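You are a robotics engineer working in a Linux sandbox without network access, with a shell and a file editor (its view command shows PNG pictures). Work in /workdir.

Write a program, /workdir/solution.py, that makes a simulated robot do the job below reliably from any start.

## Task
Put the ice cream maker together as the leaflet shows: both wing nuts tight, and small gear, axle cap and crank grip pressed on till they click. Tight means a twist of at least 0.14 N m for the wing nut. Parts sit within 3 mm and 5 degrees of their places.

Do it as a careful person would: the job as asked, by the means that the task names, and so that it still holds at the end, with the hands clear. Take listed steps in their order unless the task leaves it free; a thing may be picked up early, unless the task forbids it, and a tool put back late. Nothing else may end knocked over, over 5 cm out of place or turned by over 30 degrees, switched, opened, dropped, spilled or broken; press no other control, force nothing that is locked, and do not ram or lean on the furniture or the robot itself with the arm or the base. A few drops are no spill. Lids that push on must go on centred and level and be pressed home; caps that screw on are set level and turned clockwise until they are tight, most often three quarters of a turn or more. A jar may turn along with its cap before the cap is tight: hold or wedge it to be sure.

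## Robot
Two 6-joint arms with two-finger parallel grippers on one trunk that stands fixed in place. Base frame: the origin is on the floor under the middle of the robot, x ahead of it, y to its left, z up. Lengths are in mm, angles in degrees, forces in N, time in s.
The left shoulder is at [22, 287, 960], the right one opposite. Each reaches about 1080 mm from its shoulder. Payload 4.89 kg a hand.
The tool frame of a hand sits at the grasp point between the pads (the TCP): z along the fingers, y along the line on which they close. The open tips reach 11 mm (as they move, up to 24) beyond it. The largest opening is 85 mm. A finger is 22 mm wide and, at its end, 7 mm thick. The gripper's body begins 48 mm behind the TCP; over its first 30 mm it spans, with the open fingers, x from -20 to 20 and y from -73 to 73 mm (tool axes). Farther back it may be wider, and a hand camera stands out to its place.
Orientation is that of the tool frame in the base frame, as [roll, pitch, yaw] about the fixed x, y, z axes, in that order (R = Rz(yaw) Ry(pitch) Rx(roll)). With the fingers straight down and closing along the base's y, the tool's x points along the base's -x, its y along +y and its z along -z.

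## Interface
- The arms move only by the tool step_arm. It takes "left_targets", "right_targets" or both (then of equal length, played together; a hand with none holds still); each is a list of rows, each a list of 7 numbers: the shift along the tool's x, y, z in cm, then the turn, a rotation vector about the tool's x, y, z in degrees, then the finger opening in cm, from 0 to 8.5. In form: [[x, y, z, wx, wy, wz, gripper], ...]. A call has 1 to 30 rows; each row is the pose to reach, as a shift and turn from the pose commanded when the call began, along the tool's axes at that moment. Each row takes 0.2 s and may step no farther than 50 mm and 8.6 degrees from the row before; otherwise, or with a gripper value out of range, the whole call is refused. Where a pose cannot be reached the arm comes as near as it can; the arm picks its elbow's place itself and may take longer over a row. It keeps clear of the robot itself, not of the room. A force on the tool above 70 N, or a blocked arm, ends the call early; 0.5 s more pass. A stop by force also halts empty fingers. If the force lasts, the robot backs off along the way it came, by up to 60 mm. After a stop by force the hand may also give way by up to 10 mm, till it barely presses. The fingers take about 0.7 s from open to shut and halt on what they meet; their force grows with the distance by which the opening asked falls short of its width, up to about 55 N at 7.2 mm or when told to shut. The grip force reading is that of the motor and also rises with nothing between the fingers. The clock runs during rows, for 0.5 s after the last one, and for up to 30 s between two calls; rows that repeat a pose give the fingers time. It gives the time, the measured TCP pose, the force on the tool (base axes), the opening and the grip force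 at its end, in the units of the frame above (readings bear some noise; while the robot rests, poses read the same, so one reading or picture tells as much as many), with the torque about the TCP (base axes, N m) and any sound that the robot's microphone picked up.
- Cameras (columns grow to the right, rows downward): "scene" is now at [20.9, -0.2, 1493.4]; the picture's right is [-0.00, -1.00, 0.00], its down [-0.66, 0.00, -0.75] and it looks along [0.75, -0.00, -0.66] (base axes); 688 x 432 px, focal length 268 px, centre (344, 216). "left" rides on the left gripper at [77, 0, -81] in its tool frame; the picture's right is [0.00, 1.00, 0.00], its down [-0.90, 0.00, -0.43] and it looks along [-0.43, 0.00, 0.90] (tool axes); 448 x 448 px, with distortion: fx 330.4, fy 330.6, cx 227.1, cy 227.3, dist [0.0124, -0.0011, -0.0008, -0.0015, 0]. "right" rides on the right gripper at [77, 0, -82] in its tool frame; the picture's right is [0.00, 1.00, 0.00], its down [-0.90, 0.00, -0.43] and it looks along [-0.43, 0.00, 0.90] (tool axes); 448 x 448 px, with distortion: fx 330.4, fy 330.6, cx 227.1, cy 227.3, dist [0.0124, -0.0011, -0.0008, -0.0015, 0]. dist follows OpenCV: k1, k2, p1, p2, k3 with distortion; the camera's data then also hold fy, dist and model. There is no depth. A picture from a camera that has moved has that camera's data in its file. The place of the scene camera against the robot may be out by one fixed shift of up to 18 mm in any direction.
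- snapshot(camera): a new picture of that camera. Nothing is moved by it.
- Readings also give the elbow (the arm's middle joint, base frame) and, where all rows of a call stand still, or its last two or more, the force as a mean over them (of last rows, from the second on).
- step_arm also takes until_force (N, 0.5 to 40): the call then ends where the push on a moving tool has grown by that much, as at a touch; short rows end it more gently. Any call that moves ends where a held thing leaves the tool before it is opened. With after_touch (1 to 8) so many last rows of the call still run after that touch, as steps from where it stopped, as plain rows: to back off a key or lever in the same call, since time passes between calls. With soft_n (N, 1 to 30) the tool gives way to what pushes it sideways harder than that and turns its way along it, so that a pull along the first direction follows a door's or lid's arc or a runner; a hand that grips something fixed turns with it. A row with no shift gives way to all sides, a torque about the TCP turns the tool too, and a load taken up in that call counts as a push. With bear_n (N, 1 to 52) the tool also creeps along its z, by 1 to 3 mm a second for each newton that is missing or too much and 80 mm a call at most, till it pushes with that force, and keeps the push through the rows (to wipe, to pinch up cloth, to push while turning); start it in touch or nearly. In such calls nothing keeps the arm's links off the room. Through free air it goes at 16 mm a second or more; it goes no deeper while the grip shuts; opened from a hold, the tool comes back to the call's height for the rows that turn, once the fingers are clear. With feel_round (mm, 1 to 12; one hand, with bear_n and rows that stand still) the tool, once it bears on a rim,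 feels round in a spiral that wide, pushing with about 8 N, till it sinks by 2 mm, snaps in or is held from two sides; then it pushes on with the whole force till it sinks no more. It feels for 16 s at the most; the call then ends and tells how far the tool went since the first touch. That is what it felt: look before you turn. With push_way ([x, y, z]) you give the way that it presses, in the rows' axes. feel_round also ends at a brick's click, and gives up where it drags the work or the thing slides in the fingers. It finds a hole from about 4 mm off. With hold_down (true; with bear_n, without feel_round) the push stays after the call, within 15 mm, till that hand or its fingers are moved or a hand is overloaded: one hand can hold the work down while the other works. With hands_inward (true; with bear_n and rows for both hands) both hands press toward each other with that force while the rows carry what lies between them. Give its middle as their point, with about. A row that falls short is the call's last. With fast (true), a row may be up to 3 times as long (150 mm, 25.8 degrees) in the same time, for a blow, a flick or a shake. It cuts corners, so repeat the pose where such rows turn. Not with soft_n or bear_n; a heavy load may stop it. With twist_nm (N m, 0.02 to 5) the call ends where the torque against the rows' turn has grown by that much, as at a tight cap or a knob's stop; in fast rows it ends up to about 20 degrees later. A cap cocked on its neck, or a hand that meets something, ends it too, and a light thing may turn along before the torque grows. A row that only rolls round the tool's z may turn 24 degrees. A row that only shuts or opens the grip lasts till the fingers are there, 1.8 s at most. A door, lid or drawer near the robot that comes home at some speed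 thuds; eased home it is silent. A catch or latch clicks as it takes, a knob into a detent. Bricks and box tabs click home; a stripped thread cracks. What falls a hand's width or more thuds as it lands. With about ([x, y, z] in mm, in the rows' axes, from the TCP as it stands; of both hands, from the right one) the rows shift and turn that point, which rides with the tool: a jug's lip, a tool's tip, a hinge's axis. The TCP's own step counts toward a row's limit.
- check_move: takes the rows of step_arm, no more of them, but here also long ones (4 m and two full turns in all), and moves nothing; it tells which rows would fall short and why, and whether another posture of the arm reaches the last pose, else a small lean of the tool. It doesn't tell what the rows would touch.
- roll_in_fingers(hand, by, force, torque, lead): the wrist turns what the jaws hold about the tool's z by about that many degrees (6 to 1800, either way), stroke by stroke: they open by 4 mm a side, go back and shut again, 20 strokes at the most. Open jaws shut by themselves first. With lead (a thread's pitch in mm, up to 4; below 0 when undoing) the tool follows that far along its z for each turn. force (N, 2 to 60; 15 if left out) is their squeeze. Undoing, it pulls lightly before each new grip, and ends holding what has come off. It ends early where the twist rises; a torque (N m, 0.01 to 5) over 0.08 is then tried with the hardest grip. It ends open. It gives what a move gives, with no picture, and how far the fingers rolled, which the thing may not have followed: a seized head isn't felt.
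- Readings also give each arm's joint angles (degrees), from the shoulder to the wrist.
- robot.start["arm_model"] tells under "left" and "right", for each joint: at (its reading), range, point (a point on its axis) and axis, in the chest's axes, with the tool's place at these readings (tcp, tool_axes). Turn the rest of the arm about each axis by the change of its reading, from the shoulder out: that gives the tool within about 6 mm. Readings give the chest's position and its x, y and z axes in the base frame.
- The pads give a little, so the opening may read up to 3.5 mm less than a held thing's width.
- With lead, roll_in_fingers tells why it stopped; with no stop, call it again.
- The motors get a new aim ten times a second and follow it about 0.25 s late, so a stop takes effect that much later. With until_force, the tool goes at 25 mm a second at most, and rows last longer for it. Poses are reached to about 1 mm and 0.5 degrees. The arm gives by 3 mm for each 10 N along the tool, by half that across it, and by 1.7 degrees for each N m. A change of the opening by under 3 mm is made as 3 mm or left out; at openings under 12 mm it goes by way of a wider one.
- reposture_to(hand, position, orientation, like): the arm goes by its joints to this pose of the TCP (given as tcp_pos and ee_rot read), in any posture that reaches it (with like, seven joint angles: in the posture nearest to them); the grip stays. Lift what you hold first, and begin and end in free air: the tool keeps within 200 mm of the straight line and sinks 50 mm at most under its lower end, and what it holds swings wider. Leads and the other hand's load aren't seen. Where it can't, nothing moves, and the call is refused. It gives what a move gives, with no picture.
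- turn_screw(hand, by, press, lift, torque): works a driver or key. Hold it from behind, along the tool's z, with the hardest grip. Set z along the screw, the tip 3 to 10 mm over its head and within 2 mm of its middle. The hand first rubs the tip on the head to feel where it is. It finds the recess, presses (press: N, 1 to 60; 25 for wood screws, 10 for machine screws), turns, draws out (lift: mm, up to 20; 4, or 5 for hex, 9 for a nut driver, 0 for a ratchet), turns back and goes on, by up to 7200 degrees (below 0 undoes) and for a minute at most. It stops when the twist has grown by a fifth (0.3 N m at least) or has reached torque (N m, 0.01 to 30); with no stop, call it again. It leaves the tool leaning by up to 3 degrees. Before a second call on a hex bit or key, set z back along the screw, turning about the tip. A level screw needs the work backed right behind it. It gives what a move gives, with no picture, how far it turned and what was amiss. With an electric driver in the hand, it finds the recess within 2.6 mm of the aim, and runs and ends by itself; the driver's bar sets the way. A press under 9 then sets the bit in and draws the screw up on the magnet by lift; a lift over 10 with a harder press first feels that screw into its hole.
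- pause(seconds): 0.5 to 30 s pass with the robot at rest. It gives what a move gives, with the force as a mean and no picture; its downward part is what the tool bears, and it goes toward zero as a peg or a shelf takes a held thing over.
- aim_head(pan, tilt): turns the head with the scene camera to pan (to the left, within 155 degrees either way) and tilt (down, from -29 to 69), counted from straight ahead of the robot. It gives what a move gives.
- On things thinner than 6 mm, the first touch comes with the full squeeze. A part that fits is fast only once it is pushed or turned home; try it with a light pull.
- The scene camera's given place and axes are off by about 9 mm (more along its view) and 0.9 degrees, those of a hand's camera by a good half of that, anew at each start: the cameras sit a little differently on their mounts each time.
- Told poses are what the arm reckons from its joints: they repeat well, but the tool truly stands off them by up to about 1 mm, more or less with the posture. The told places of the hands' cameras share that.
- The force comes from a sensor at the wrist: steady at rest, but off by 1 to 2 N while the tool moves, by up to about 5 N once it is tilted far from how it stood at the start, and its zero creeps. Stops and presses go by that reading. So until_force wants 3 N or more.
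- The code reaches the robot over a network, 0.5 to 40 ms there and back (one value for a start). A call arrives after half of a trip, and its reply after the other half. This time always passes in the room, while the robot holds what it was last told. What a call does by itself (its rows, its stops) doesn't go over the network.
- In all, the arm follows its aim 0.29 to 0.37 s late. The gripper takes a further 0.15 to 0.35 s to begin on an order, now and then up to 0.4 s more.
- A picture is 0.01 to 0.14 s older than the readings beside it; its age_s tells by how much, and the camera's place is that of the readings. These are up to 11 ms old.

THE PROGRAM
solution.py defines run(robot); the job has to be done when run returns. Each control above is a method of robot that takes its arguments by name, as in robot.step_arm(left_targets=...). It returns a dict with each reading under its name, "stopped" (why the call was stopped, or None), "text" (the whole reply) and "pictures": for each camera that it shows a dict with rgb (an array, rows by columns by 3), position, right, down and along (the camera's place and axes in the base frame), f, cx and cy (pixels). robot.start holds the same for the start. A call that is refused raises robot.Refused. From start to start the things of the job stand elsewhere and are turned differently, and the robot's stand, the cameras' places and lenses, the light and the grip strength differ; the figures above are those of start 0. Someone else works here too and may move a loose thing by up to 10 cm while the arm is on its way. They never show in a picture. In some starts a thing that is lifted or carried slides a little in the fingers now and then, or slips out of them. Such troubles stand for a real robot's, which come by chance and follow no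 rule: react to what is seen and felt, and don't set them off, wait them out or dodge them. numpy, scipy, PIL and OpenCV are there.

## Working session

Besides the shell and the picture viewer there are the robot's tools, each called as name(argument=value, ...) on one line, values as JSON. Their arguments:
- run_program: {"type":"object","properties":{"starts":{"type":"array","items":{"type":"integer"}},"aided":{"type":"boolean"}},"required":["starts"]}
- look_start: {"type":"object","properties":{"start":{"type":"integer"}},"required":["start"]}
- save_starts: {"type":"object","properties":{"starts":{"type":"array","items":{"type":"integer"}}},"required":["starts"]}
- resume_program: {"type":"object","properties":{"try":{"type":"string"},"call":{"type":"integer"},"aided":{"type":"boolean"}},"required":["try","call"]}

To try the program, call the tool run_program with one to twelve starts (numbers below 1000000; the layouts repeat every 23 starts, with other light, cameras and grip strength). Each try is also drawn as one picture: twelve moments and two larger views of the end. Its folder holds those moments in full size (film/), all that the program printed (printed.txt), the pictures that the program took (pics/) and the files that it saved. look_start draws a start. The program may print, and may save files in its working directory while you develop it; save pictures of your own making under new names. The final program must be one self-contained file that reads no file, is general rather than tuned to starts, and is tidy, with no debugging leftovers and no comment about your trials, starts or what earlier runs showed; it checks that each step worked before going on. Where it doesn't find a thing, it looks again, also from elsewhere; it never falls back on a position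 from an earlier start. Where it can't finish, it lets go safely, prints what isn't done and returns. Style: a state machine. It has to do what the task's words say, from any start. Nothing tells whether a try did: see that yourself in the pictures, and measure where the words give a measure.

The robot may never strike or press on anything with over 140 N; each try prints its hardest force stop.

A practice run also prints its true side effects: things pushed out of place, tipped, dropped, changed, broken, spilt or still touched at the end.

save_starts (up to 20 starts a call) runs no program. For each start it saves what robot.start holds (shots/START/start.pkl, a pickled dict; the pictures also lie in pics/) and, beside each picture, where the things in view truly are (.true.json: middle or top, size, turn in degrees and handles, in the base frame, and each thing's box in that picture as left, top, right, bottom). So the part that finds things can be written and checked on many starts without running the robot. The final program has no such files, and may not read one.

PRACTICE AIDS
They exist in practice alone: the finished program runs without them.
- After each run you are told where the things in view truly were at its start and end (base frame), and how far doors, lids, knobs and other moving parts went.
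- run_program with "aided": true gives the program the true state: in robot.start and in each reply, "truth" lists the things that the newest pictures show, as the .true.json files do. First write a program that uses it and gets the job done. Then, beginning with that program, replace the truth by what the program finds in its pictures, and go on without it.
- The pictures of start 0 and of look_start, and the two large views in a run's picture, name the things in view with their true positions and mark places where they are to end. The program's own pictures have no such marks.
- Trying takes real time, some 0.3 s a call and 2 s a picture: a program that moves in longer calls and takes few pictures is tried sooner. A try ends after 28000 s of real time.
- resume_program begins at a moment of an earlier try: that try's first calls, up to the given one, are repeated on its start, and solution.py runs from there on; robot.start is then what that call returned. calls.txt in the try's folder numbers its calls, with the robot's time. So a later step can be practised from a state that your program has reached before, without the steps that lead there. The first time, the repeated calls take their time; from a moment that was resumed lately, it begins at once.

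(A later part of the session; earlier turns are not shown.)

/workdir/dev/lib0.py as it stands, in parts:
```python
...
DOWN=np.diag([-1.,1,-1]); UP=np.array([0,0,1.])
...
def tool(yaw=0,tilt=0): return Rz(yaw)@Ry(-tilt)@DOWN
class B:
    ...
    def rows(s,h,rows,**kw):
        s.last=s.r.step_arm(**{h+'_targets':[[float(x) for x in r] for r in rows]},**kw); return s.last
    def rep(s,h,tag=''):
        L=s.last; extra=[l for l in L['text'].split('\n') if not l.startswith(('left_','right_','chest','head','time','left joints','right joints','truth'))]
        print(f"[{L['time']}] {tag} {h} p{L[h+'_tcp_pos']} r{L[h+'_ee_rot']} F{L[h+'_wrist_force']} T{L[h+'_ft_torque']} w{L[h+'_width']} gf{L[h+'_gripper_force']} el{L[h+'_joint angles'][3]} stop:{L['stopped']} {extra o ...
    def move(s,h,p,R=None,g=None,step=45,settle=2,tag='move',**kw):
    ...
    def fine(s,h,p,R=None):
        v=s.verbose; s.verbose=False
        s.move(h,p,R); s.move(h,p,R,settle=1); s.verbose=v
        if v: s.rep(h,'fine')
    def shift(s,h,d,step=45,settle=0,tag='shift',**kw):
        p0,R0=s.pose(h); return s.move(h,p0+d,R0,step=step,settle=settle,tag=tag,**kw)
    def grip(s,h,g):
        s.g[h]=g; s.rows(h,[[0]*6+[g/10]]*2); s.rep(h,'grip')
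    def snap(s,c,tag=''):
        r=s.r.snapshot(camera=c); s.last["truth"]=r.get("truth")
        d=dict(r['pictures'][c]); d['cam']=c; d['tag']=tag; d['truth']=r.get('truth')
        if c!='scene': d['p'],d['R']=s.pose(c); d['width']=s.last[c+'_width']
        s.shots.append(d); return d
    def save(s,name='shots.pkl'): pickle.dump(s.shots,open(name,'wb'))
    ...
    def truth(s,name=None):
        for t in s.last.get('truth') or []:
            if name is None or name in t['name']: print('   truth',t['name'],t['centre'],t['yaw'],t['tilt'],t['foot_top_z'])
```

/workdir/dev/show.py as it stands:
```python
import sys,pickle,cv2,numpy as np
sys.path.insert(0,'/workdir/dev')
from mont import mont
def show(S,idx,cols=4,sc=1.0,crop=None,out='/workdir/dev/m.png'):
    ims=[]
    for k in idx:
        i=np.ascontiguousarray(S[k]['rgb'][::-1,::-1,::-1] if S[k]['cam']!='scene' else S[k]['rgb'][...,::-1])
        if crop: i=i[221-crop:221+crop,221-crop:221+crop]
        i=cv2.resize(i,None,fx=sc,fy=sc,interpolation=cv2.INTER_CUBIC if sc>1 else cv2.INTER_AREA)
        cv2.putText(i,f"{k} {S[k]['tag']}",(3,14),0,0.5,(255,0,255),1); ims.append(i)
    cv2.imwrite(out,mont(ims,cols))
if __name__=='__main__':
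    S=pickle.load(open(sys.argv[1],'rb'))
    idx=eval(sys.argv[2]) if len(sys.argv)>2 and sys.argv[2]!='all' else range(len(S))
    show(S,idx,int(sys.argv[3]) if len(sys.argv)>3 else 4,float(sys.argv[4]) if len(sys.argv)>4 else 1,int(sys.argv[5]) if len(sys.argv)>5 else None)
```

View /workdir/dev/m.png

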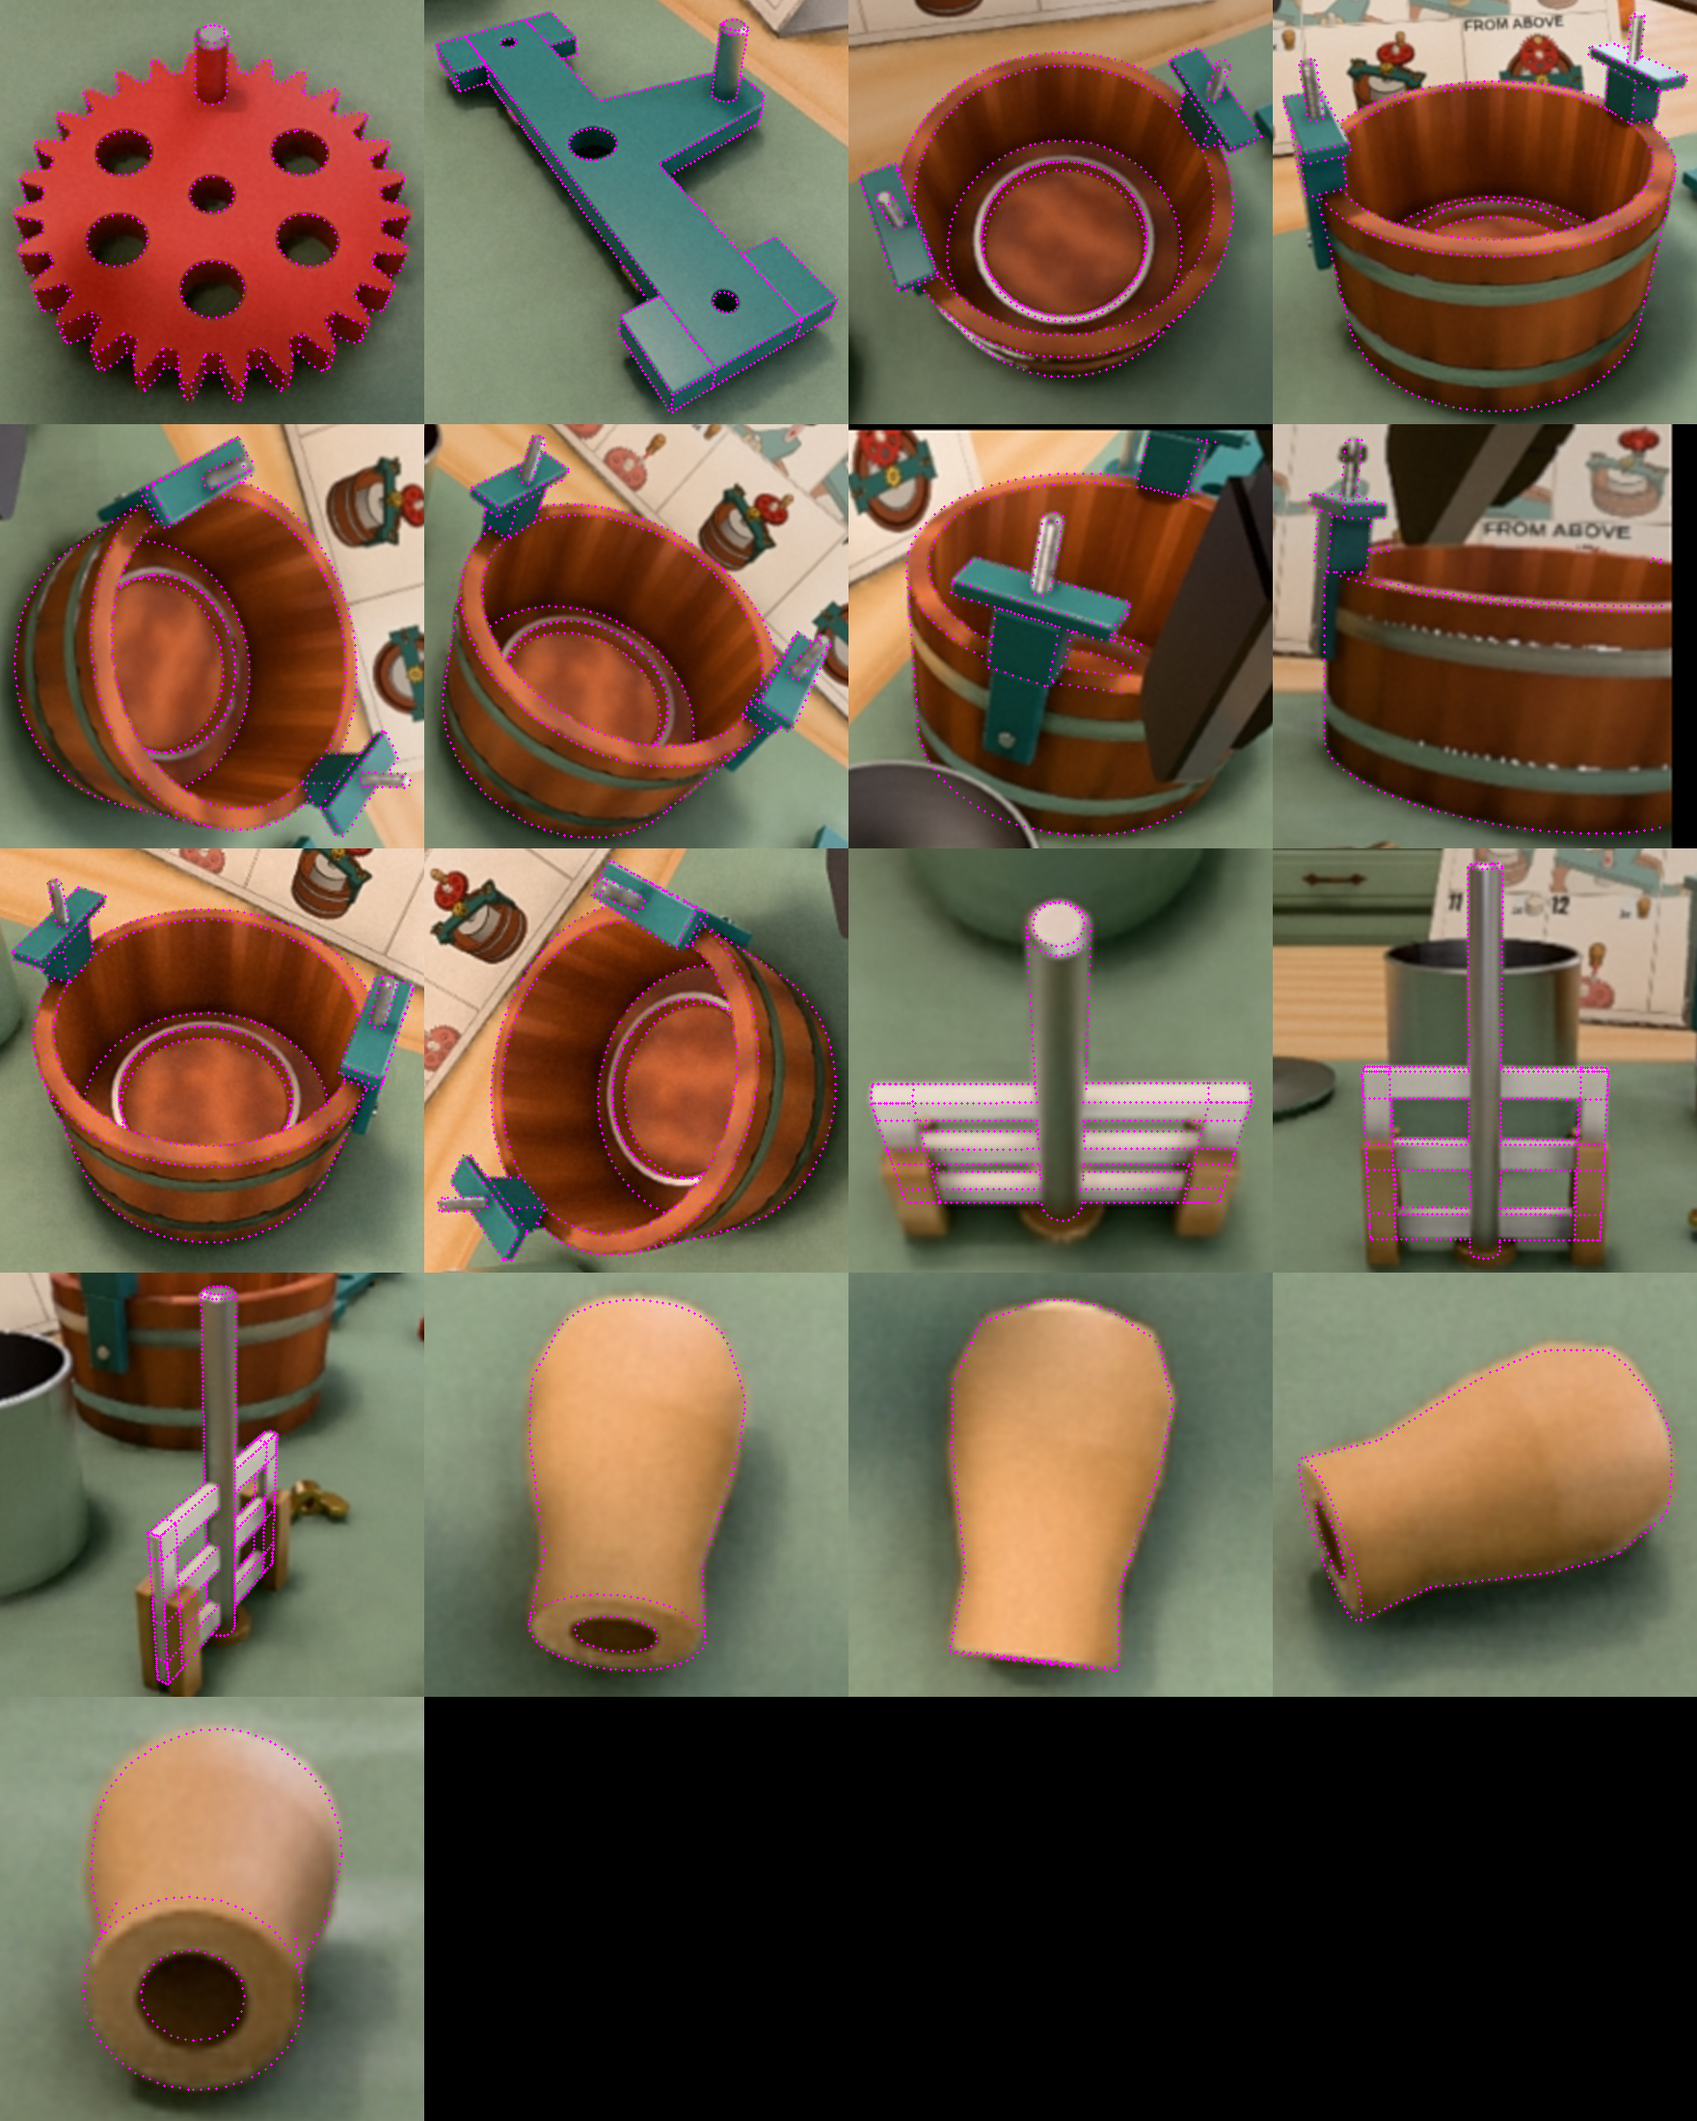

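```bash
cd /workdir
cat > dev/x0.py <<'E'
def tip(w): return 10.5+np.sqrt(57.1**2-(w/2-5)**2)-43
def tcp(c,R,w,d,ox=0): return np.array(c,float)-R[:,2]*(tip(w)-d)-R[:,0]*ox
def tr(b,name,k=0): return [t for t in b.last['truth'] if name in t['name']][k]
def down(b,h,dist,step=2,f=5,tag='down',**kw):
    return b.shift(h,[0,0,-dist],step=step,until_force=f,tag=tag,**kw)
def pick(b,h,c,R,w,d,opening,ox=0,high=1000,g=0):
    p=tcp(c,R,w,d,ox); b.move(h,[p[0],p[1],high],R,g=opening,settle=0); b.move(h,p+[0,0,25],settle=0); b.fine(h,p,R); b.grip(h,g)
    return p
def seen(b,h,name,tag=''):
    b.snap(h,tag or name); b.truth(name)
E
cat dev/lib0.py dev/x0.py > solution.py; cat >> solution.py <<'E'
def run(robot):
    b=B(robot); h='left'; T=np.array([840,0,760.]); Z=np.array([0,0,1.])
    b.move('right',[600,-350,1080],DOWN,g=85)
    for g in (0,24):
        b.move(h,[720,300,795],DOWN,g=g); b.rows(h,[[0]*6+[g/10]]*3); b.rep(h); down(b,h,14,1,4); b.shift(h,[0,0,15])
    b.move(h,[720,300,950])
    R=tool(0,12); c=np.array([837,172+41.7,826.]); p=pick(b,h,c,R,2,8,22,high=950)
    b.move(h,p+[0,0,140]); seen(b,h,'can')
    q=p+[3,-172,0]; b.move(h,q+[0,0,140],R); seen(b,h,'can'); b.fine(h,q+[0,0,28],R); down(b,h,25); seen(b,h,'can'); b.grip(h,20); b.shift(h,[0,0,120]); seen(b,h,'can')
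    R=tool(0,18); p=pick(b,h,[725,170,868],R,9.5,8,30,high=980)
    b.move(h,p+[0,0,140],R); seen(b,h,'dasher')
    q=p+[115,-170,0]; b.move(h,q+[0,0,140],R); seen(b,h,'dasher'); b.fine(h,q+[0,0,26],R); down(b,h,22); seen(b,h,'dasher'); b.grip(h,30); b.shift(h,[0,0,60]); seen(b,h,'dasher')
    b.move(h,[800,100,1010],R); seen(b,h,'dasher')
    b.save()
E
python3 dev/mock.py 4 | grep -v '^\[\|truth'
```

```text
calls 44 time 49.9
```

run_program(starts=[4,27], aided=true)

```text
start 4: the program ran to its end; ended at 57 s after 44 calls; force stops 0; side effects: none; picture: runs/007_start4/film.png
truly, at the start (base frame, mm): cream can middle [837.0, 172.0, 798.0], turned 26.0 degrees; dasher middle [725.0, 170.0, 820.0], turned -90.0 degrees; can cover middle [870.0, 290.0, 770.0], turned -90.0 degrees; gear bridge middle [861.0, -230.0, 786.0], turned -90.0 degrees; flanged bush middle [791.0, 411.0, 767.0], turned 78.0 degrees; crank wheel middle [715.0, -180.0, 774.0], turned -90.0 degrees; wing nut middle [728.0, 88.0, 766.0], turned -145.0 degrees; wing nut middle [644.0, 173.0, 768.0], turned -49.0 degrees; small gear middle [833.0, -382.0, 764.0], turned -162.0 degrees; axle cap middle [680.0, -285.0, 767.0], turned -90.0 degrees; crank grip middle [700.0, -329.0, 770.0], turned 176.0 degrees; ice cream maker tub middle [840.0, 0.0, 824.0], turned -90.0 degrees; ice cream maker work board middle [790.0, 0.0, 774.0], turned -90.0 degrees
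truly, at the end (base frame, mm): cream can middle [782.0, 173.0, 798.0], turned 26.0 degrees; dasher middle [840.0, 0.0, 832.0], turned -90.0 degrees; can cover middle [870.0, 290.0, 770.0], turned -90.0 degrees; gear bridge middle [862.0, -230.0, 786.0], turned -90.0 degrees; flanged bush middle [791.0, 411.0, 767.0], turned 78.0 degrees; crank wheel middle [715.0, -180.0, 774.0], turned -90.0 degrees; wing nut middle [644.0, 173.0, 768.0], turned -49.0 degrees; small gear middle [833.0, -382.0, 764.0], turned -161.0 degrees; axle cap middle [680.0, -285.0, 767.0], turned -90.0 degrees; crank grip middle [700.0, -334.0, 770.0], turned -106.0 degrees; ice cream maker tub middle [841.0, 0.0, 824.0], turned -89.0 degrees; ice cream maker work board middle [790.0, 0.0, 774.0], turned -90.0 degrees; ice cream maker leaflet middle [1117.0, -5.0, 883.0], turned -105.0 degrees
er [870.0, 290.0, 770.0] -90.0 0 [759.0, 780.0]
[34.2] grip left p[836.7, 41.7, 866.0] r[179.3, 12.0, 179.8] F[0.3, -1.7, 1.3] T[0.1, 0.03, -0.01] w19.5 gf0.0 el56.0 stop:None 
[35.4] shift left p[836.1, 42.3, 984.4] r[179.6, 11.9, 179.9] F[0.7, 0.2, -0.5] T[0.0, 0.07, -0.03] w20.1 gf0.1 el46.7 stop:None 
   truth cream can [782.0, 173.0, 798.0] 26.0 0 [759.0, 837.0]
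   truth can cover [870.0, 290.0, 770.0] -90.0 0 [759.0, 780.0]
[37.7] move left p[721.1, 170.4, 979.9] r[-179.8, 18.0, 179.9] F[0.2, 0.0, -0.3] T[0.01, 0.01, -0.01] w30.0 gf0.0 el91.3 stop:None 
[39.5] move left p[719.1, 170.5, 909.2] r[-179.8, 18.0, 179.9] F[0.4, 0.3, 0.1] T[-0.03, 0.05, -0.02] w30.0 gf0.0 el96.2 stop:None 
[41.8] fine left p[720.0, 169.3, 883.6] r[179.7, 18.0, 179.7] F[0.7, 0.5, 0.3] T[-0.05, 0.12, -0.03] w30.0 gf0.0 el97.1 stop:None 
[43.4] grip left p[720.0, 169.2, 883.6] r[179.7, 18.0, -179.8] F[1.4, 0.3, 0.3] T[-0.05, 0.21, -0.03] w9.6 gf44.0 el97.0 stop:None 
[45.2] move left p[719.9, 169.8, 1023.8] r[179.7, 18.1, 179.7] F[1.0, 0.2, -1.2] T[-0.02, 0.12, -0.03] w9.6 gf43.4 el87.8 stop:None 
   truth dasher [725.0, 170.0, 960.0] -90.0 0 [899.0, 1021.0]
[47.4] move left p[834.9, 0.2, 1024.3] r[-179.8, 18.0, 179.9] F[0.1, 0.4, -0.9] T[-0.02, 0.01, -0.04] w9.6 gf43.8 el44.3 stop:None 
   truth dasher [840.0, 0.0, 960.0] -91.0 0 [900.0, 1021.0]
[50.0] fine left p[835.1, 0.5, 909.8] r[-179.9, 17.9, 179.9] F[0.7, 0.0, -0.2] T[0.02, 0.1, -0.02] w9.6 gf44.0 el54.8 stop:None 
[52.6] down left p[835.0, -0.1, 895.8] r[-179.9, 17.9, 179.9] F[0.9, 0.2, 1.1] T[-0.01, 0.1, -0.02] w9.6 gf43.9 el55.6 stop:stopped in row 10 (left hand): the force on the tool changed by as much as was asked; the commanded pose now lies on the row's line, as far along as the tool got ["stopped in row 10 (left hand): the force on the tool changed by as much as was asked; the commanded pose now lies on the row's line, as far along as the tool got"]
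   truth dasher [840.0, 0.0, 832.0] -90.0 0 [771.0, 892.0]
[54.1] grip left p[835.0, -0.0, 895.7] r[-179.9, 17.9, 179.9] F[1.0, 0.0, 0.9] T[0.01, 0.18, -0.01] w29.7 gf0.0 el55.6 stop:None 
[55.1] shift left p[834.5, -0.1, 954.9] r[-179.9, 17.9, 179.9] F[0.8, 0.5, -0.3] T[-0.06, 0.1, -0.05] w29.7 gf0.0 el51.5 stop:None 
   truth dasher [840.0, 0.0, 832.0] -90.0 0 [771.0, 892.0]
[56.7] move left p[799.5, 99.8, 1010.3] r[179.7, 18.2, 179.7] F[0.4, 0.3, -0.2] T[-0.01, 0.05, -0.02] w29.7 gf0.1 el68.0 stop:None 
   truth dasher [840.0, 0.0, 832.0] -90.0 0 [771.0, 892.0]

start 27: the program ran to its end; ended at 56 s after 44 calls; force stops 0; side effects: none; picture: runs/007_start27/film.png
truly, at the start (base frame, mm): cream can middle [837.0, 172.0, 798.0], turned 26.0 degrees; dasher middle [725.0, 170.0, 820.0], turned -90.0 degrees; can cover middle [870.0, 290.0, 770.0], turned -90.0 degrees; gear bridge middle [861.0, -230.0, 786.0], turned -90.0 degrees; flanged bush middle [791.0, 411.0, 767.0], turned 78.0 degrees; wheel spacer middle [882.0, 378.0, 763.0], turned 116.0 degrees; crank wheel middle [715.0, -180.0, 774.0], turned -90.0 degrees; wing nut middle [728.0, 88.0, 766.0], turned -145.0 degrees; wing nut middle [644.0, 173.0, 768.0], turned -49.0 degrees; small gear middle [833.0, -382.0, 764.0], turned -162.0 degrees; axle cap middle [680.0, -285.0, 767.0], turned -90.0 degrees; crank grip middle [700.0, -329.0, 770.0], turned 176.0 degrees; ice cream maker work board middle [790.0, 0.0, 774.0], turned -90.0 degrees
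truly, at the end (base frame, mm): cream can middle [839.0, 0.0, 810.0], turned 23.0 degrees; dasher middle [839.0, -1.0, 835.0], turned -90.0 degrees; can cover middle [870.0, 290.0, 770.0], turned -90.0 degrees; gear bridge middle [862.0, -230.0, 786.0], turned -90.0 degrees; flanged bush middle [791.0, 411.0, 767.0], turned 78.0 degrees; wheel spacer middle [882.0, 378.0, 763.0], turned 116.0 degrees; crank wheel middle [715.0, -180.0, 774.0], turned -90.0 degrees; wing nut middle [726.0, 87.0, 766.0], turned -145.0 degrees; wing nut middle [644.0, 173.0, 768.0], turned -49.0 degrees; small gear middle [833.0, -382.0, 764.0], turned -161.0 degrees; axle cap middle [680.0, -285.0, 767.0], turned -90.0 degrees; crank grip middle [700.0, -334.0, 770.0], turned -106.0 degrees; ice cream maker tub middle [840.0, 0.0, 824.0], turned -90.0 degrees; ice cream maker work board middle [790.0, 0.0, 774.0], turned -90.0 degrees; ice cream maker leaflet middle [1117.0, -5.0, 883.0], turned -105.0 degrees
 290.0, 770.0] -90.0 0 [759.0, 780.0]
[34.6] grip left p[836.5, 40.2, 868.5] r[180.0, 12.3, 179.9] F[0.1, -2.8, 3.4] T[0.19, 0.0, -0.01] w19.6 gf0.1 el56.3 stop:None 
[35.8] shift left p[836.7, 42.0, 986.2] r[-179.7, 12.1, 180.0] F[0.5, -0.6, -0.4] T[0.1, 0.04, 0.01] w20.0 gf0.0 el47.0 stop:None 
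   truth cream can [839.0, 0.0, 810.0] 23.0 0 [771.0, 849.0]
   truth can cover [870.0, 290.0, 770.0] -90.0 0 [759.0, 780.0]
[37.4] move left p[719.4, 170.5, 980.6] r[179.6, 18.1, 179.7] F[-0.1, -0.4, -0.3] T[0.08, -0.03, 0.02] w30.0 gf0.1 el91.5 stop:None 
[38.5] move left p[720.3, 169.8, 908.9] r[179.7, 18.1, 179.7] F[0.0, -0.4, -0.2] T[0.04, -0.02, 0.02] w30.0 gf0.0 el95.9 stop:None 
[40.7] fine left p[720.1, 169.4, 883.8] r[179.7, 18.1, 179.7] F[0.3, -0.2, -0.4] T[0.02, 0.0, 0.03] w30.0 gf0.0 el97.1 stop:None 
[42.3] grip left p[719.8, 170.4, 883.4] r[179.7, 18.1, 179.7] F[0.1, -0.1, 0.0] T[-0.03, -0.02, 0.02] w9.6 gf55.0 el97.2 stop:None 
[44.2] move left p[720.1, 170.2, 1024.7] r[-179.7, 17.7, 179.9] F[0.2, -0.2, -1.3] T[0.04, -0.01, -0.01] w9.6 gf55.4 el87.6 stop:None 
   truth dasher [725.0, 170.0, 961.0] -90.0 1 [900.0, 1022.0]
[46.2] move left p[835.5, -0.2, 1023.3] r[179.7, 18.0, 179.9] F[-0.3, -0.1, -1.4] T[-0.01, -0.09, -0.01] w9.6 gf54.7 el43.6 stop:None 
   truth dasher [840.0, 0.0, 959.0] -90.0 0 [899.0, 1020.0]
[48.9] fine left p[834.3, 0.2, 910.2] r[-179.8, 18.0, -179.9] F[0.3, 0.1, -0.9] T[0.01, 0.02, 0.0] w9.6 gf54.8 el55.0 stop:None 
[51.3] down left p[834.5, 0.3, 898.5] r[-179.8, 18.1, -179.9] F[0.0, 0.0, 0.3] T[-0.01, -0.06, 0.01] w9.6 gf54.5 el55.8 stop:stopped in row 9 (left hand): the force on the tool changed by as much as was asked; the commanded pose now lies on the row's line, as far along as the tool got ["stopped in row 9 (left hand): the force on the tool changed by as much as was asked; the commanded pose now lies on the row's line, as far along as the tool got"]
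   truth dasher [839.0, 0.0, 835.0] -90.0 0 [774.0, 895.0]
[52.8] grip left p[834.5, 0.4, 898.4] r[-179.8, 18.1, -179.9] F[0.0, 0.2, -0.4] T[-0.02, -0.03, 0.01] w29.6 gf0.0 el55.8 stop:None 
[53.8] shift left p[834.2, -0.4, 958.7] r[-179.8, 18.1, -179.9] F[-0.4, 0.1, -1.3] T[-0.03, -0.13, -0.03] w29.6 gf0.0 el51.4 stop:None 
   truth dasher [839.0, -1.0, 835.0] -90.0 0 [774.0, 895.0]
[55.5] move left p[800.4, 100.4, 1009.9] r[179.9, 17.8, 179.9] F[-0.2, 0.0, -0.3] T[0.0, -0.08, 0.0] w29.6 gf0.1 el67.6 stop:None 
   truth dasher [839.0, -1.0, 835.0] -90.0 0 [774.0, 895.0]
```

```bash
cd /workdir; ls -d runs/*; cat runs/007*/printed.txt; tail -1 runs/007*/calls.txt; ls -l --time-style=full-iso runs/00[78]*/pics/000_left.png runs/00[78]*/film.png
```

```text
runs/003_start0
runs/004_start4
runs/005_start4
runs/006_start4
runs/007_start27
runs/007_start4
[1.6] move right p[600.1, -349.3, 1079.7] r[179.9, 0.0, 179.9] F[0.1, 0.2, -0.1] T[-0.04, 0.0, -0.01] w85.1 gf0.0 el93.5 stop:None 
[4.5] move left p[719.8, 300.2, 794.9] r[-179.9, 0.1, 179.9] F[0.1, 0.2, -0.3] T[-0.04, 0.0, -0.01] w0.0 gf31.7 el93.2 stop:None 
[5.7]  left p[719.8, 300.1, 795.1] r[-179.9, 0.1, 179.9] F[-0.1, 0.2, -0.2] T[-0.04, -0.02, 0.0] w0.0 gf31.0 el93.2 stop:None 
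[9.2] down left p[720.3, 300.0, 782.6] r[-179.9, 0.1, 179.9] F[-0.1, 0.0, 0.5] T[0.02, -0.03, 0.03] w0.0 gf31.1 el93.4 stop:stopped in row 14 (left hand): the force on the tool changed by as much as was asked; the commanded pose now lies on the row's line, as far along as the tool got ["stopped in row 14 (left hand): the force on the tool changed by as much as was asked; the commanded pose now lies on the row's line, as far along as the tool got"]
[10.0] shift left p[719.9, 300.0, 797.0] r[-179.9, 0.1, 180.0] F[-0.2, -0.3, -0.5] T[0.07, -0.04, -0.01] w0.0 gf31.5 el93.1 stop:None 
[11.3] move left p[720.0, 299.9, 795.6] r[-179.9, 0.1, 180.0] F[-0.5, 0.1, -0.3] T[0.0, -0.06, 0.0] w24.1 gf0.1 el93.2 stop:None 
[12.5]  left p[720.0, 299.9, 795.6] r[-179.9, 0.1, 180.0] F[-0.4, 0.0, 0.1] T[0.0, -0.06, 0.01] w24.1 gf0.2 el93.2 stop:None 
[16.0] down left p[720.1, 299.7, 782.7] r[-179.9, 0.1, 180.0] F[-0.3, 0.1, 1.5] T[0.0, 0.01, 0.04] w24.1 gf0.0 el93.4 stop:stopped in row 14 (left hand): the force on the tool changed by as much as was asked; the commanded pose now lies on the row's line, as far along as the tool got ["stopped in row 14 (left hand): the force on the tool changed by as much as was asked; the commanded pose now lies on the row's line, as far along as the tool got"]
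[16.8] shift left p[719.7, 299.9, 797.1] r[-179.9, 0.1, 180.0] F[0.0, 0.1, -0.9] T[0.0, 0.01, -0.02] w24.1 gf0.2 el93.1 stop:None 
[18.7] move left p[720.9, 299.6, 950.8] r[-179.9, 0.1, 180.0] F[-0.2, -0.1, 0.1] T[0.02, -0.03, 0.01] w24.1 gf0.1 el84.7 stop:None 
[20.1] move left p[833.7, 213.5, 949.2] r[179.6, 11.8, 179.9] F[-0.1, -0.1, -0.4] T[0.01, -0.03, -0.02] w20.7 gf0.1 el68.4 stop:None 
[21.1] move left p[832.8, 213.3, 867.4] r[179.7, 11.9, 180.0] F[0.0, -0.3, 0.2] T[0.03, 0.01, 0.02] w20.7 gf0.1 el73.6 stop:None 
[23.4] fine left p[833.3, 213.9, 842.0] r[-179.8, 12.0, -180.0] F[0.5, -0.2, 0.0] T[0.02, 0.06, 0.02] w20.7 gf0.1 el74.8 stop:None 
[25.0] grip left p[833.3, 213.4, 842.2] r[179.7, 11.9, 179.9] F[0.1, -0.8, 0.0] T[0.0, 0.0, -0.01] w4.4 gf51.8 el74.6 stop:None 
[26.9] move left p[833.3, 213.8, 981.7] r[179.8, 11.9, -180.0] F[0.3, 0.0, -1.7] T[0.03, 0.03, -0.02] w4.4 gf51.7 el66.1 stop:None 
   truth cream can [836.0, 173.0, 938.0] 25.0 1 [898.0, 978.0]
   truth can cover [870.0, 290.0, 770.0] -90.0 0 [759.0, 780.0]
[28.8] move left p[836.7, 41.8, 982.4] r[-180.0, 11.9, 180.0] F[0.1, -0.2, -1.5] T[0.08, 0.03, 0.0] w4.4 gf51.9 el47.1 stop:None 
   truth cream can [839.0, 1.0, 939.0] 25.0 1 [899.0, 979.0]
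   truth can cover [870.0, 290.0, 770.0] -90.0 0 [759.0, 780.0]
[31.5] fine left p[836.6, 41.7, 870.0] r[-180.0, 11.9, 180.0] F[-0.2, 0.0, -1.3] T[0.06, -0.02, 0.0] w4.4 gf51.9 el56.0 stop:None 
[33.1] down left p[836.7, 41.4, 866.7] r[179.9, 11.9, 180.0] F[-0.1, -1.5, 0.8] T[0.19, 0.06, 0.03] w4.4 gf52.1 el56.1 stop:stopped in row 5 (left hand): the force on the tool changed by as much as was asked; the commanded pose now lies on the row's line, as far along as the tool got ["stopped in row 5 (left hand): the force on the tool changed by as much as was asked; the commanded pose now lies on the row's line, as far along as the tool got"]
   truth cream can [840.0, 1.0, 823.0] 25.0 1 [783.0, 863.0]
   truth can cover [870.0, 290.0, 770.0] -90.0 0 [759.0, 780.0]
[34.6] grip left p[836.5, 40.2, 868.5] r[180.0, 12.3, 179.9] F[0.1, -2.8, 3.4] T[0.19, 0.0, -0.01] w19.6 gf0.1 el56.3 stop:None 
[35.8] shift left p[836.7, 42.0, 986.2] r[-179.7, 12.1, 180.0] F[0.5, -0.6, -0.4] T[0.1, 0.04, 0.01] w20.0 gf0.0 el47.0 stop:None 
   truth cream can [839.0, 0.0, 810.0] 23.0 0 [771.0, 849.0]
   truth can cover [870.0, 290.0, 770.0] -90.0 0 [759.0, 780.0]
[37.4] move left p[719.4, 170.5, 980.6] r[179.6, 18.1, 179.7] F[-0.1, -0.4, -0.3] T[0.08, -0.03, 0.02] w30.0 gf0.1 el91.5 stop:None 
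[38.5] move left p[720.3, 169.8, 908.9] r[179.7, 18.1, 179.7] F[0.0, -0.4, -0.2] T[0.04, -0.02, 0.02] w30.0 gf0.0 el95.9 stop:None 
[40.7] fine left p[720.1, 169.4, 883.8] r[179.7, 18.1, 179.7] F[0.3, -0.2, -0.4] T[0.02, 0.0, 0.03] w30.0 gf0.0 el97.1 stop:None 
[42.3] grip left p[719.8, 170.4, 883.4] r[179.7, 18.1, 179.7] F[0.1, -0.1, 0.0] T[-0.03, -0.02, 0.02] w9.6 gf55.0 el97.2 stop:None 
[44.2] move left p[720.1, 170.2, 1024.7] r[-179.7, 17.7, 179.9] F[0.2, -0.2, -1.3] T[0.04, -0.01, -0.01] w9.6 gf55.4 el87.6 stop:None 
   truth dasher [725.0, 170.0, 961.0] -90.0 1 [900.0, 1022.0]
[46.2] move left p[835.5, -0.2, 1023.3] r[179.7, 18.0, 179.9] F[-0.3, -0.1, -1.4] T[-0.01, -0.09, -0.01] w9.6 gf54.7 el43.6 stop:None 
   truth dasher [840.0, 0.0, 959.0] -90.0 0 [899.0, 1020.0]
[48.9] fine left p[834.3, 0.2, 910.2] r[-179.8, 18.0, -179.9] F[0.3, 0.1, -0.9] T[0.01, 0.02, 0.0] w9.6 gf54.8 el55.0 stop:None 
[51.3] down left p[834.5, 0.3, 898.5] r[-179.8, 18.1, -179.9] F[0.0, 0.0, 0.3] T[-0.01, -0.06, 0.01] w9.6 gf54.5 el55.8 stop:stopped in row 9 (left hand): the force on the tool changed by as much as was asked; the commanded pose now lies on the row's line, as far along as the tool got ["stopped in row 9 (left hand): the force on the tool changed by as much as was asked; the commanded pose now lies on the row's line, as far along as the tool got"]
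   truth dasher [839.0, 0.0, 835.0] -90.0 0 [774.0, 895.0]
[52.8] grip left p[834.5, 0.4, 898.4] r[-179.8, 18.1, -179.9] F[0.0, 0.2, -0.4] T[-0.02, -0.03, 0.01] w29.6 gf0.0 el55.8 stop:None 
[53.8] shift left p[834.2, -0.4, 958.7] r[-179.8, 18.1, -179.9] F[-0.4, 0.1, -1.3] T[-0.03, -0.13, -0.03] w29.6 gf0.0 el51.4 stop:None 
   truth dasher [839.0, -1.0, 835.0] -90.0 0 [774.0, 895.0]
[55.5] move left p[800.4, 100.4, 1009.9] r[179.9, 17.8, 179.9] F[-0.2, 0.0, -0.3] T[0.0, -0.08, 0.0] w29.6 gf0.1 el67.6 stop:None 
   truth dasher [839.0, -1.0, 835.0] -90.0 0 [774.0, 895.0]
[1.4] move right p[599.6, -350.5, 1079.8] r[180.0, 0.0, -180.0] F[0.6, -0.1, -0.4] T[0.03, 0.08, -0.01] w85.2 gf0.1 el93.6 stop:None 
[4.1] move left p[719.7, 299.9, 794.6] r[179.9, 0.0, 179.9] F[-0.2, 0.1, -0.3] T[0.0, -0.05, 0.02] w0.0 gf31.5 el93.1 stop:None 
[5.3]  left p[719.7, 299.8, 794.8] r[179.9, 0.0, 179.9] F[-0.1, 0.3, -0.4] T[-0.04, -0.02, 0.02] w0.0 gf30.9 el93.1 stop:None 
[8.8] down left p[720.2, 299.6, 783.1] r[179.9, 0.0, 179.9] F[-0.4, 0.3, 0.3] T[-0.03, -0.02, 0.02] w0.0 gf31.0 el93.3 stop:stopped in row 14 (left hand): the force on the tool changed by as much as was asked; the commanded pose now lies on the row's line, as far along as the tool got ["stopped in row 14 (left hand): the force on the tool changed by as much as was asked; the commanded pose now lies on the row's line, as far along as the tool got"]
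[9.7] shift left p[720.0, 299.7, 797.3] r[179.9, 0.0, 179.9] F[0.3, 0.8, -0.4] T[-0.1, 0.03, -0.01] w0.0 gf30.9 el93.0 stop:None 
[10.9] move left p[720.0, 300.8, 795.3] r[179.9, 0.0, 179.9] F[0.1, 0.6, -0.5] T[-0.08, 0.01, 0.0] w24.0 gf0.0 el93.1 stop:None 
[12.1]  left p[720.0, 300.8, 795.4] r[179.9, 0.0, 179.9] F[0.1, 0.6, -0.5] T[-0.08, 0.0, 0.0] w24.0 gf0.0 el93.1 stop:None 
[15.6] down left p[720.2, 300.6, 783.0] r[179.9, 0.0, 179.9] F[0.0, 0.6, 0.0] T[-0.08, -0.04, 0.01] w24.0 gf0.0 el93.3 stop:stopped in row 14 (left hand): the force on the tool changed by as much as was asked; the commanded pose now lies on the row's line, as far along as the tool got ["stopped in row 14 (left hand): the force on the tool changed by as much as was asked; the commanded pose now lies on the row's line, as far along as the tool got"]
[16.4] shift left p[720.0, 300.5, 797.4] r[179.8, 0.1, 179.9] F[-0.2, 1.0, -1.0] T[-0.12, -0.04, -0.01] w24.0 gf0.2 el93.0 stop:None 
[18.3] move left p[720.3, 300.3, 950.7] r[179.9, 0.0, 179.9] F[0.1, 0.9, -0.1] T[-0.11, -0.01, 0.0] w24.0 gf0.1 el84.7 stop:None 
[19.7] move left p[834.6, 213.3, 950.5] r[180.0, 11.8, -180.0] F[0.0, 0.6, 0.1] T[-0.09, 0.0, -0.02] w20.7 gf0.0 el68.4 stop:None 
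[20.7] move left p[833.3, 214.2, 867.1] r[-179.9, 12.0, -180.0] F[0.5, 0.2, -0.1] T[-0.02, 0.05, 0.0] w20.7 gf0.1 el73.8 stop:None 
[22.9] fine left p[832.7, 213.0, 842.0] r[-179.9, 12.0, -180.0] F[0.4, 0.7, 0.0] T[-0.09, 0.04, -0.02] w20.7 gf0.0 el74.9 stop:None 
[24.5] grip left p[832.7, 213.1, 842.0] r[-179.9, 12.0, -179.5] F[0.9, 0.4, -0.3] T[-0.05, 0.11, -0.02] w0.0 gf35.3 el74.8 stop:None 
[26.4] move left p[833.7, 213.6, 981.9] r[-179.9, 12.0, -179.5] F[0.5, 0.1, -0.5] T[0.01, 0.05, -0.01] w0.0 gf35.0 el66.0 stop:None 
   truth cream can [782.0, 173.0, 798.0] 26.0 0 [759.0, 837.0]
   truth can cover [870.0, 290.0, 770.0] -90.0 0 [759.0, 780.0]
[28.2] move left p[836.1, 41.7, 981.9] r[-179.9, 12.0, -180.0] F[0.6, 0.8, -0.7] T[-0.08, 0.08, -0.05] w0.0 gf35.0 el47.4 stop:None 
   truth cream can [782.0, 173.0, 798.0] 26.0 0 [759.0, 837.0]
   truth can cover [870.0, 290.0, 770.0] -90.0 0 [759.0, 780.0]
[30.9] fine left p[836.8, 41.8, 870.4] r[179.6, 12.0, 179.9] F[0.5, 1.2, 0.4] T[-0.15, 0.08, -0.03] w0.0 gf35.2 el55.9 stop:None 
[32.6] down left p[836.7, 41.2, 864.4] r[179.5, 12.0, 179.9] F[0.1, -0.6, 0.1] T[0.03, 0.03, 0.0] w0.0 gf35.5 el56.1 stop:stopped in row 6 (left hand): the force on the tool changed by as much as was asked; the commanded pose now lies on the row's line, as far along as the tool got ["stopped in row 6 (left hand): the force on the tool changed by as much as was asked; the commanded pose now lies on the row's line, as far along as the tool got"]
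   truth cream can [782.0, 173.0, 798.0] 26.0 0 [759.0, 837.0]
   truth can cover [870.0, 290.0, 770.0] -90.0 0 [759.0, 780.0]
[34.2] grip left p[836.7, 41.7, 866.0] r[179.3, 12.0, 179.8] F[0.3, -1.7, 1.3] T[0.1, 0.03, -0.01] w19.5 gf0.0 el56.0 stop:None 
[35.4] shift left p[836.1, 42.3, 984.4] r[179.6, 11.9, 179.9] F[0.7, 0.2, -0.5] T[0.0, 0.07, -0.03] w20.1 gf0.1 el46.7 stop:None 
   truth cream can [782.0, 173.0, 798.0] 26.0 0 [759.0, 837.0]
   truth can cover [870.0, 290.0, 770.0] -90.0 0 [759.0, 780.0]
[37.7] move left p[721.1, 170.4, 979.9] r[-179.8, 18.0, 179.9] F[0.2, 0.0, -0.3] T[0.01, 0.01, -0.01] w30.0 gf0.0 el91.3 stop:None 
[39.5] move left p[719.1, 170.5, 909.2] r[-179.8, 18.0, 179.9] F[0.4, 0.3, 0.1] T[-0.03, 0.05, -0.02] w30.0 gf0.0 el96.2 stop:None 
[41.8] fine left p[720.0, 169.3, 883.6] r[179.7, 18.0, 179.7] F[0.7, 0.5, 0.3] T[-0.05, 0.12, -0.03] w30.0 gf0.0 el97.1 stop:None 
[43.4] grip left p[720.0, 169.2, 883.6] r[179.7, 18.0, -179.8] F[1.4, 0.3, 0.3] T[-0.05, 0.21, -0.03] w9.6 gf44.0 el97.0 stop:None 
[45.2] move left p[719.9, 169.8, 1023.8] r[179.7, 18.1, 179.7] F[1.0, 0.2, -1.2] T[-0.02, 0.12, -0.03] w9.6 gf43.4 el87.8 stop:None 
   truth dasher [725.0, 170.0, 960.0] -90.0 0 [899.0, 1021.0]
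[47.4] move left p[834.9, 0.2, 1024.3] r[-179.8, 18.0, 179.9] F[0.1, 0.4, -0.9] T[-0.02, 0.01, -0.04] w9.6 gf43.8 el44.3 stop:None 
   truth dasher [840.0, 0.0, 960.0] -91.0 0 [900.0, 1021.0]
[50.0] fine left p[835.1, 0.5, 909.8] r[-179.9, 17.9, 179.9] F[0.7, 0.0, -0.2] T[0.02, 0.1, -0.02] w9.6 gf44.0 el54.8 stop:None 
[52.6] down left p[835.0, -0.1, 895.8] r[-179.9, 17.9, 179.9] F[0.9, 0.2, 1.1] T[-0.01, 0.1, -0.02] w9.6 gf43.9 el55.6 stop:stopped in row 10 (left hand): the force on the tool changed by as much as was asked; the commanded pose now lies on the row's line, as far along as the tool got ["stopped in row 10 (left hand): the force on the tool changed by as much as was asked; the commanded pose now lies on the row's line, as far along as the tool got"]
   truth dasher [840.0, 0.0, 832.0] -90.0 0 [771.0, 892.0]
[54.1] grip left p[835.0, -0.0, 895.7] r[-179.9, 17.9, 179.9] F[1.0, 0.0, 0.9] T[0.01, 0.18, -0.01] w29.7 gf0.0 el55.6 stop:None 
[55.1] shift left p[834.5, -0.1, 954.9] r[-179.9, 17.9, 179.9] F[0.8, 0.5, -0.3] T[-0.06, 0.1, -0.05] w29.7 gf0.0 el51.5 stop:None 
   truth dasher [840.0, 0.0, 832.0] -90.0 0 [771.0, 892.0]
[56.7] move left p[799.5, 99.8, 1010.3] r[179.7, 18.2, 179.7] F[0.4, 0.3, -0.2] T[-0.01, 0.05, -0.02] w29.7 gf0.1 el68.0 stop:None 
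   truth dasher [840.0, 0.0, 832.0] -90.0 0 [771.0, 892.0]
-rw-r--r-- 1 agent agent 1855785 1970-01-01 00:00:00.000000000 +0000 runs/007_start27/film.png
-rw-r--r-- 1 agent agent  333374 1970-01-01 00:00:00.000000000 +0000 runs/007_start27/pics/000_left.png
-rw-r--r-- 1 agent agent 1789689 1970-01-01 00:00:00.000000000 +0000 runs/007_start4/film.png
-rw-r--r-- 1 agent agent  238241 1970-01-01 00:00:00.000000000 +0000 runs/007_start4/pics/000_left.pngtail: option used in invalid context -- 1
```

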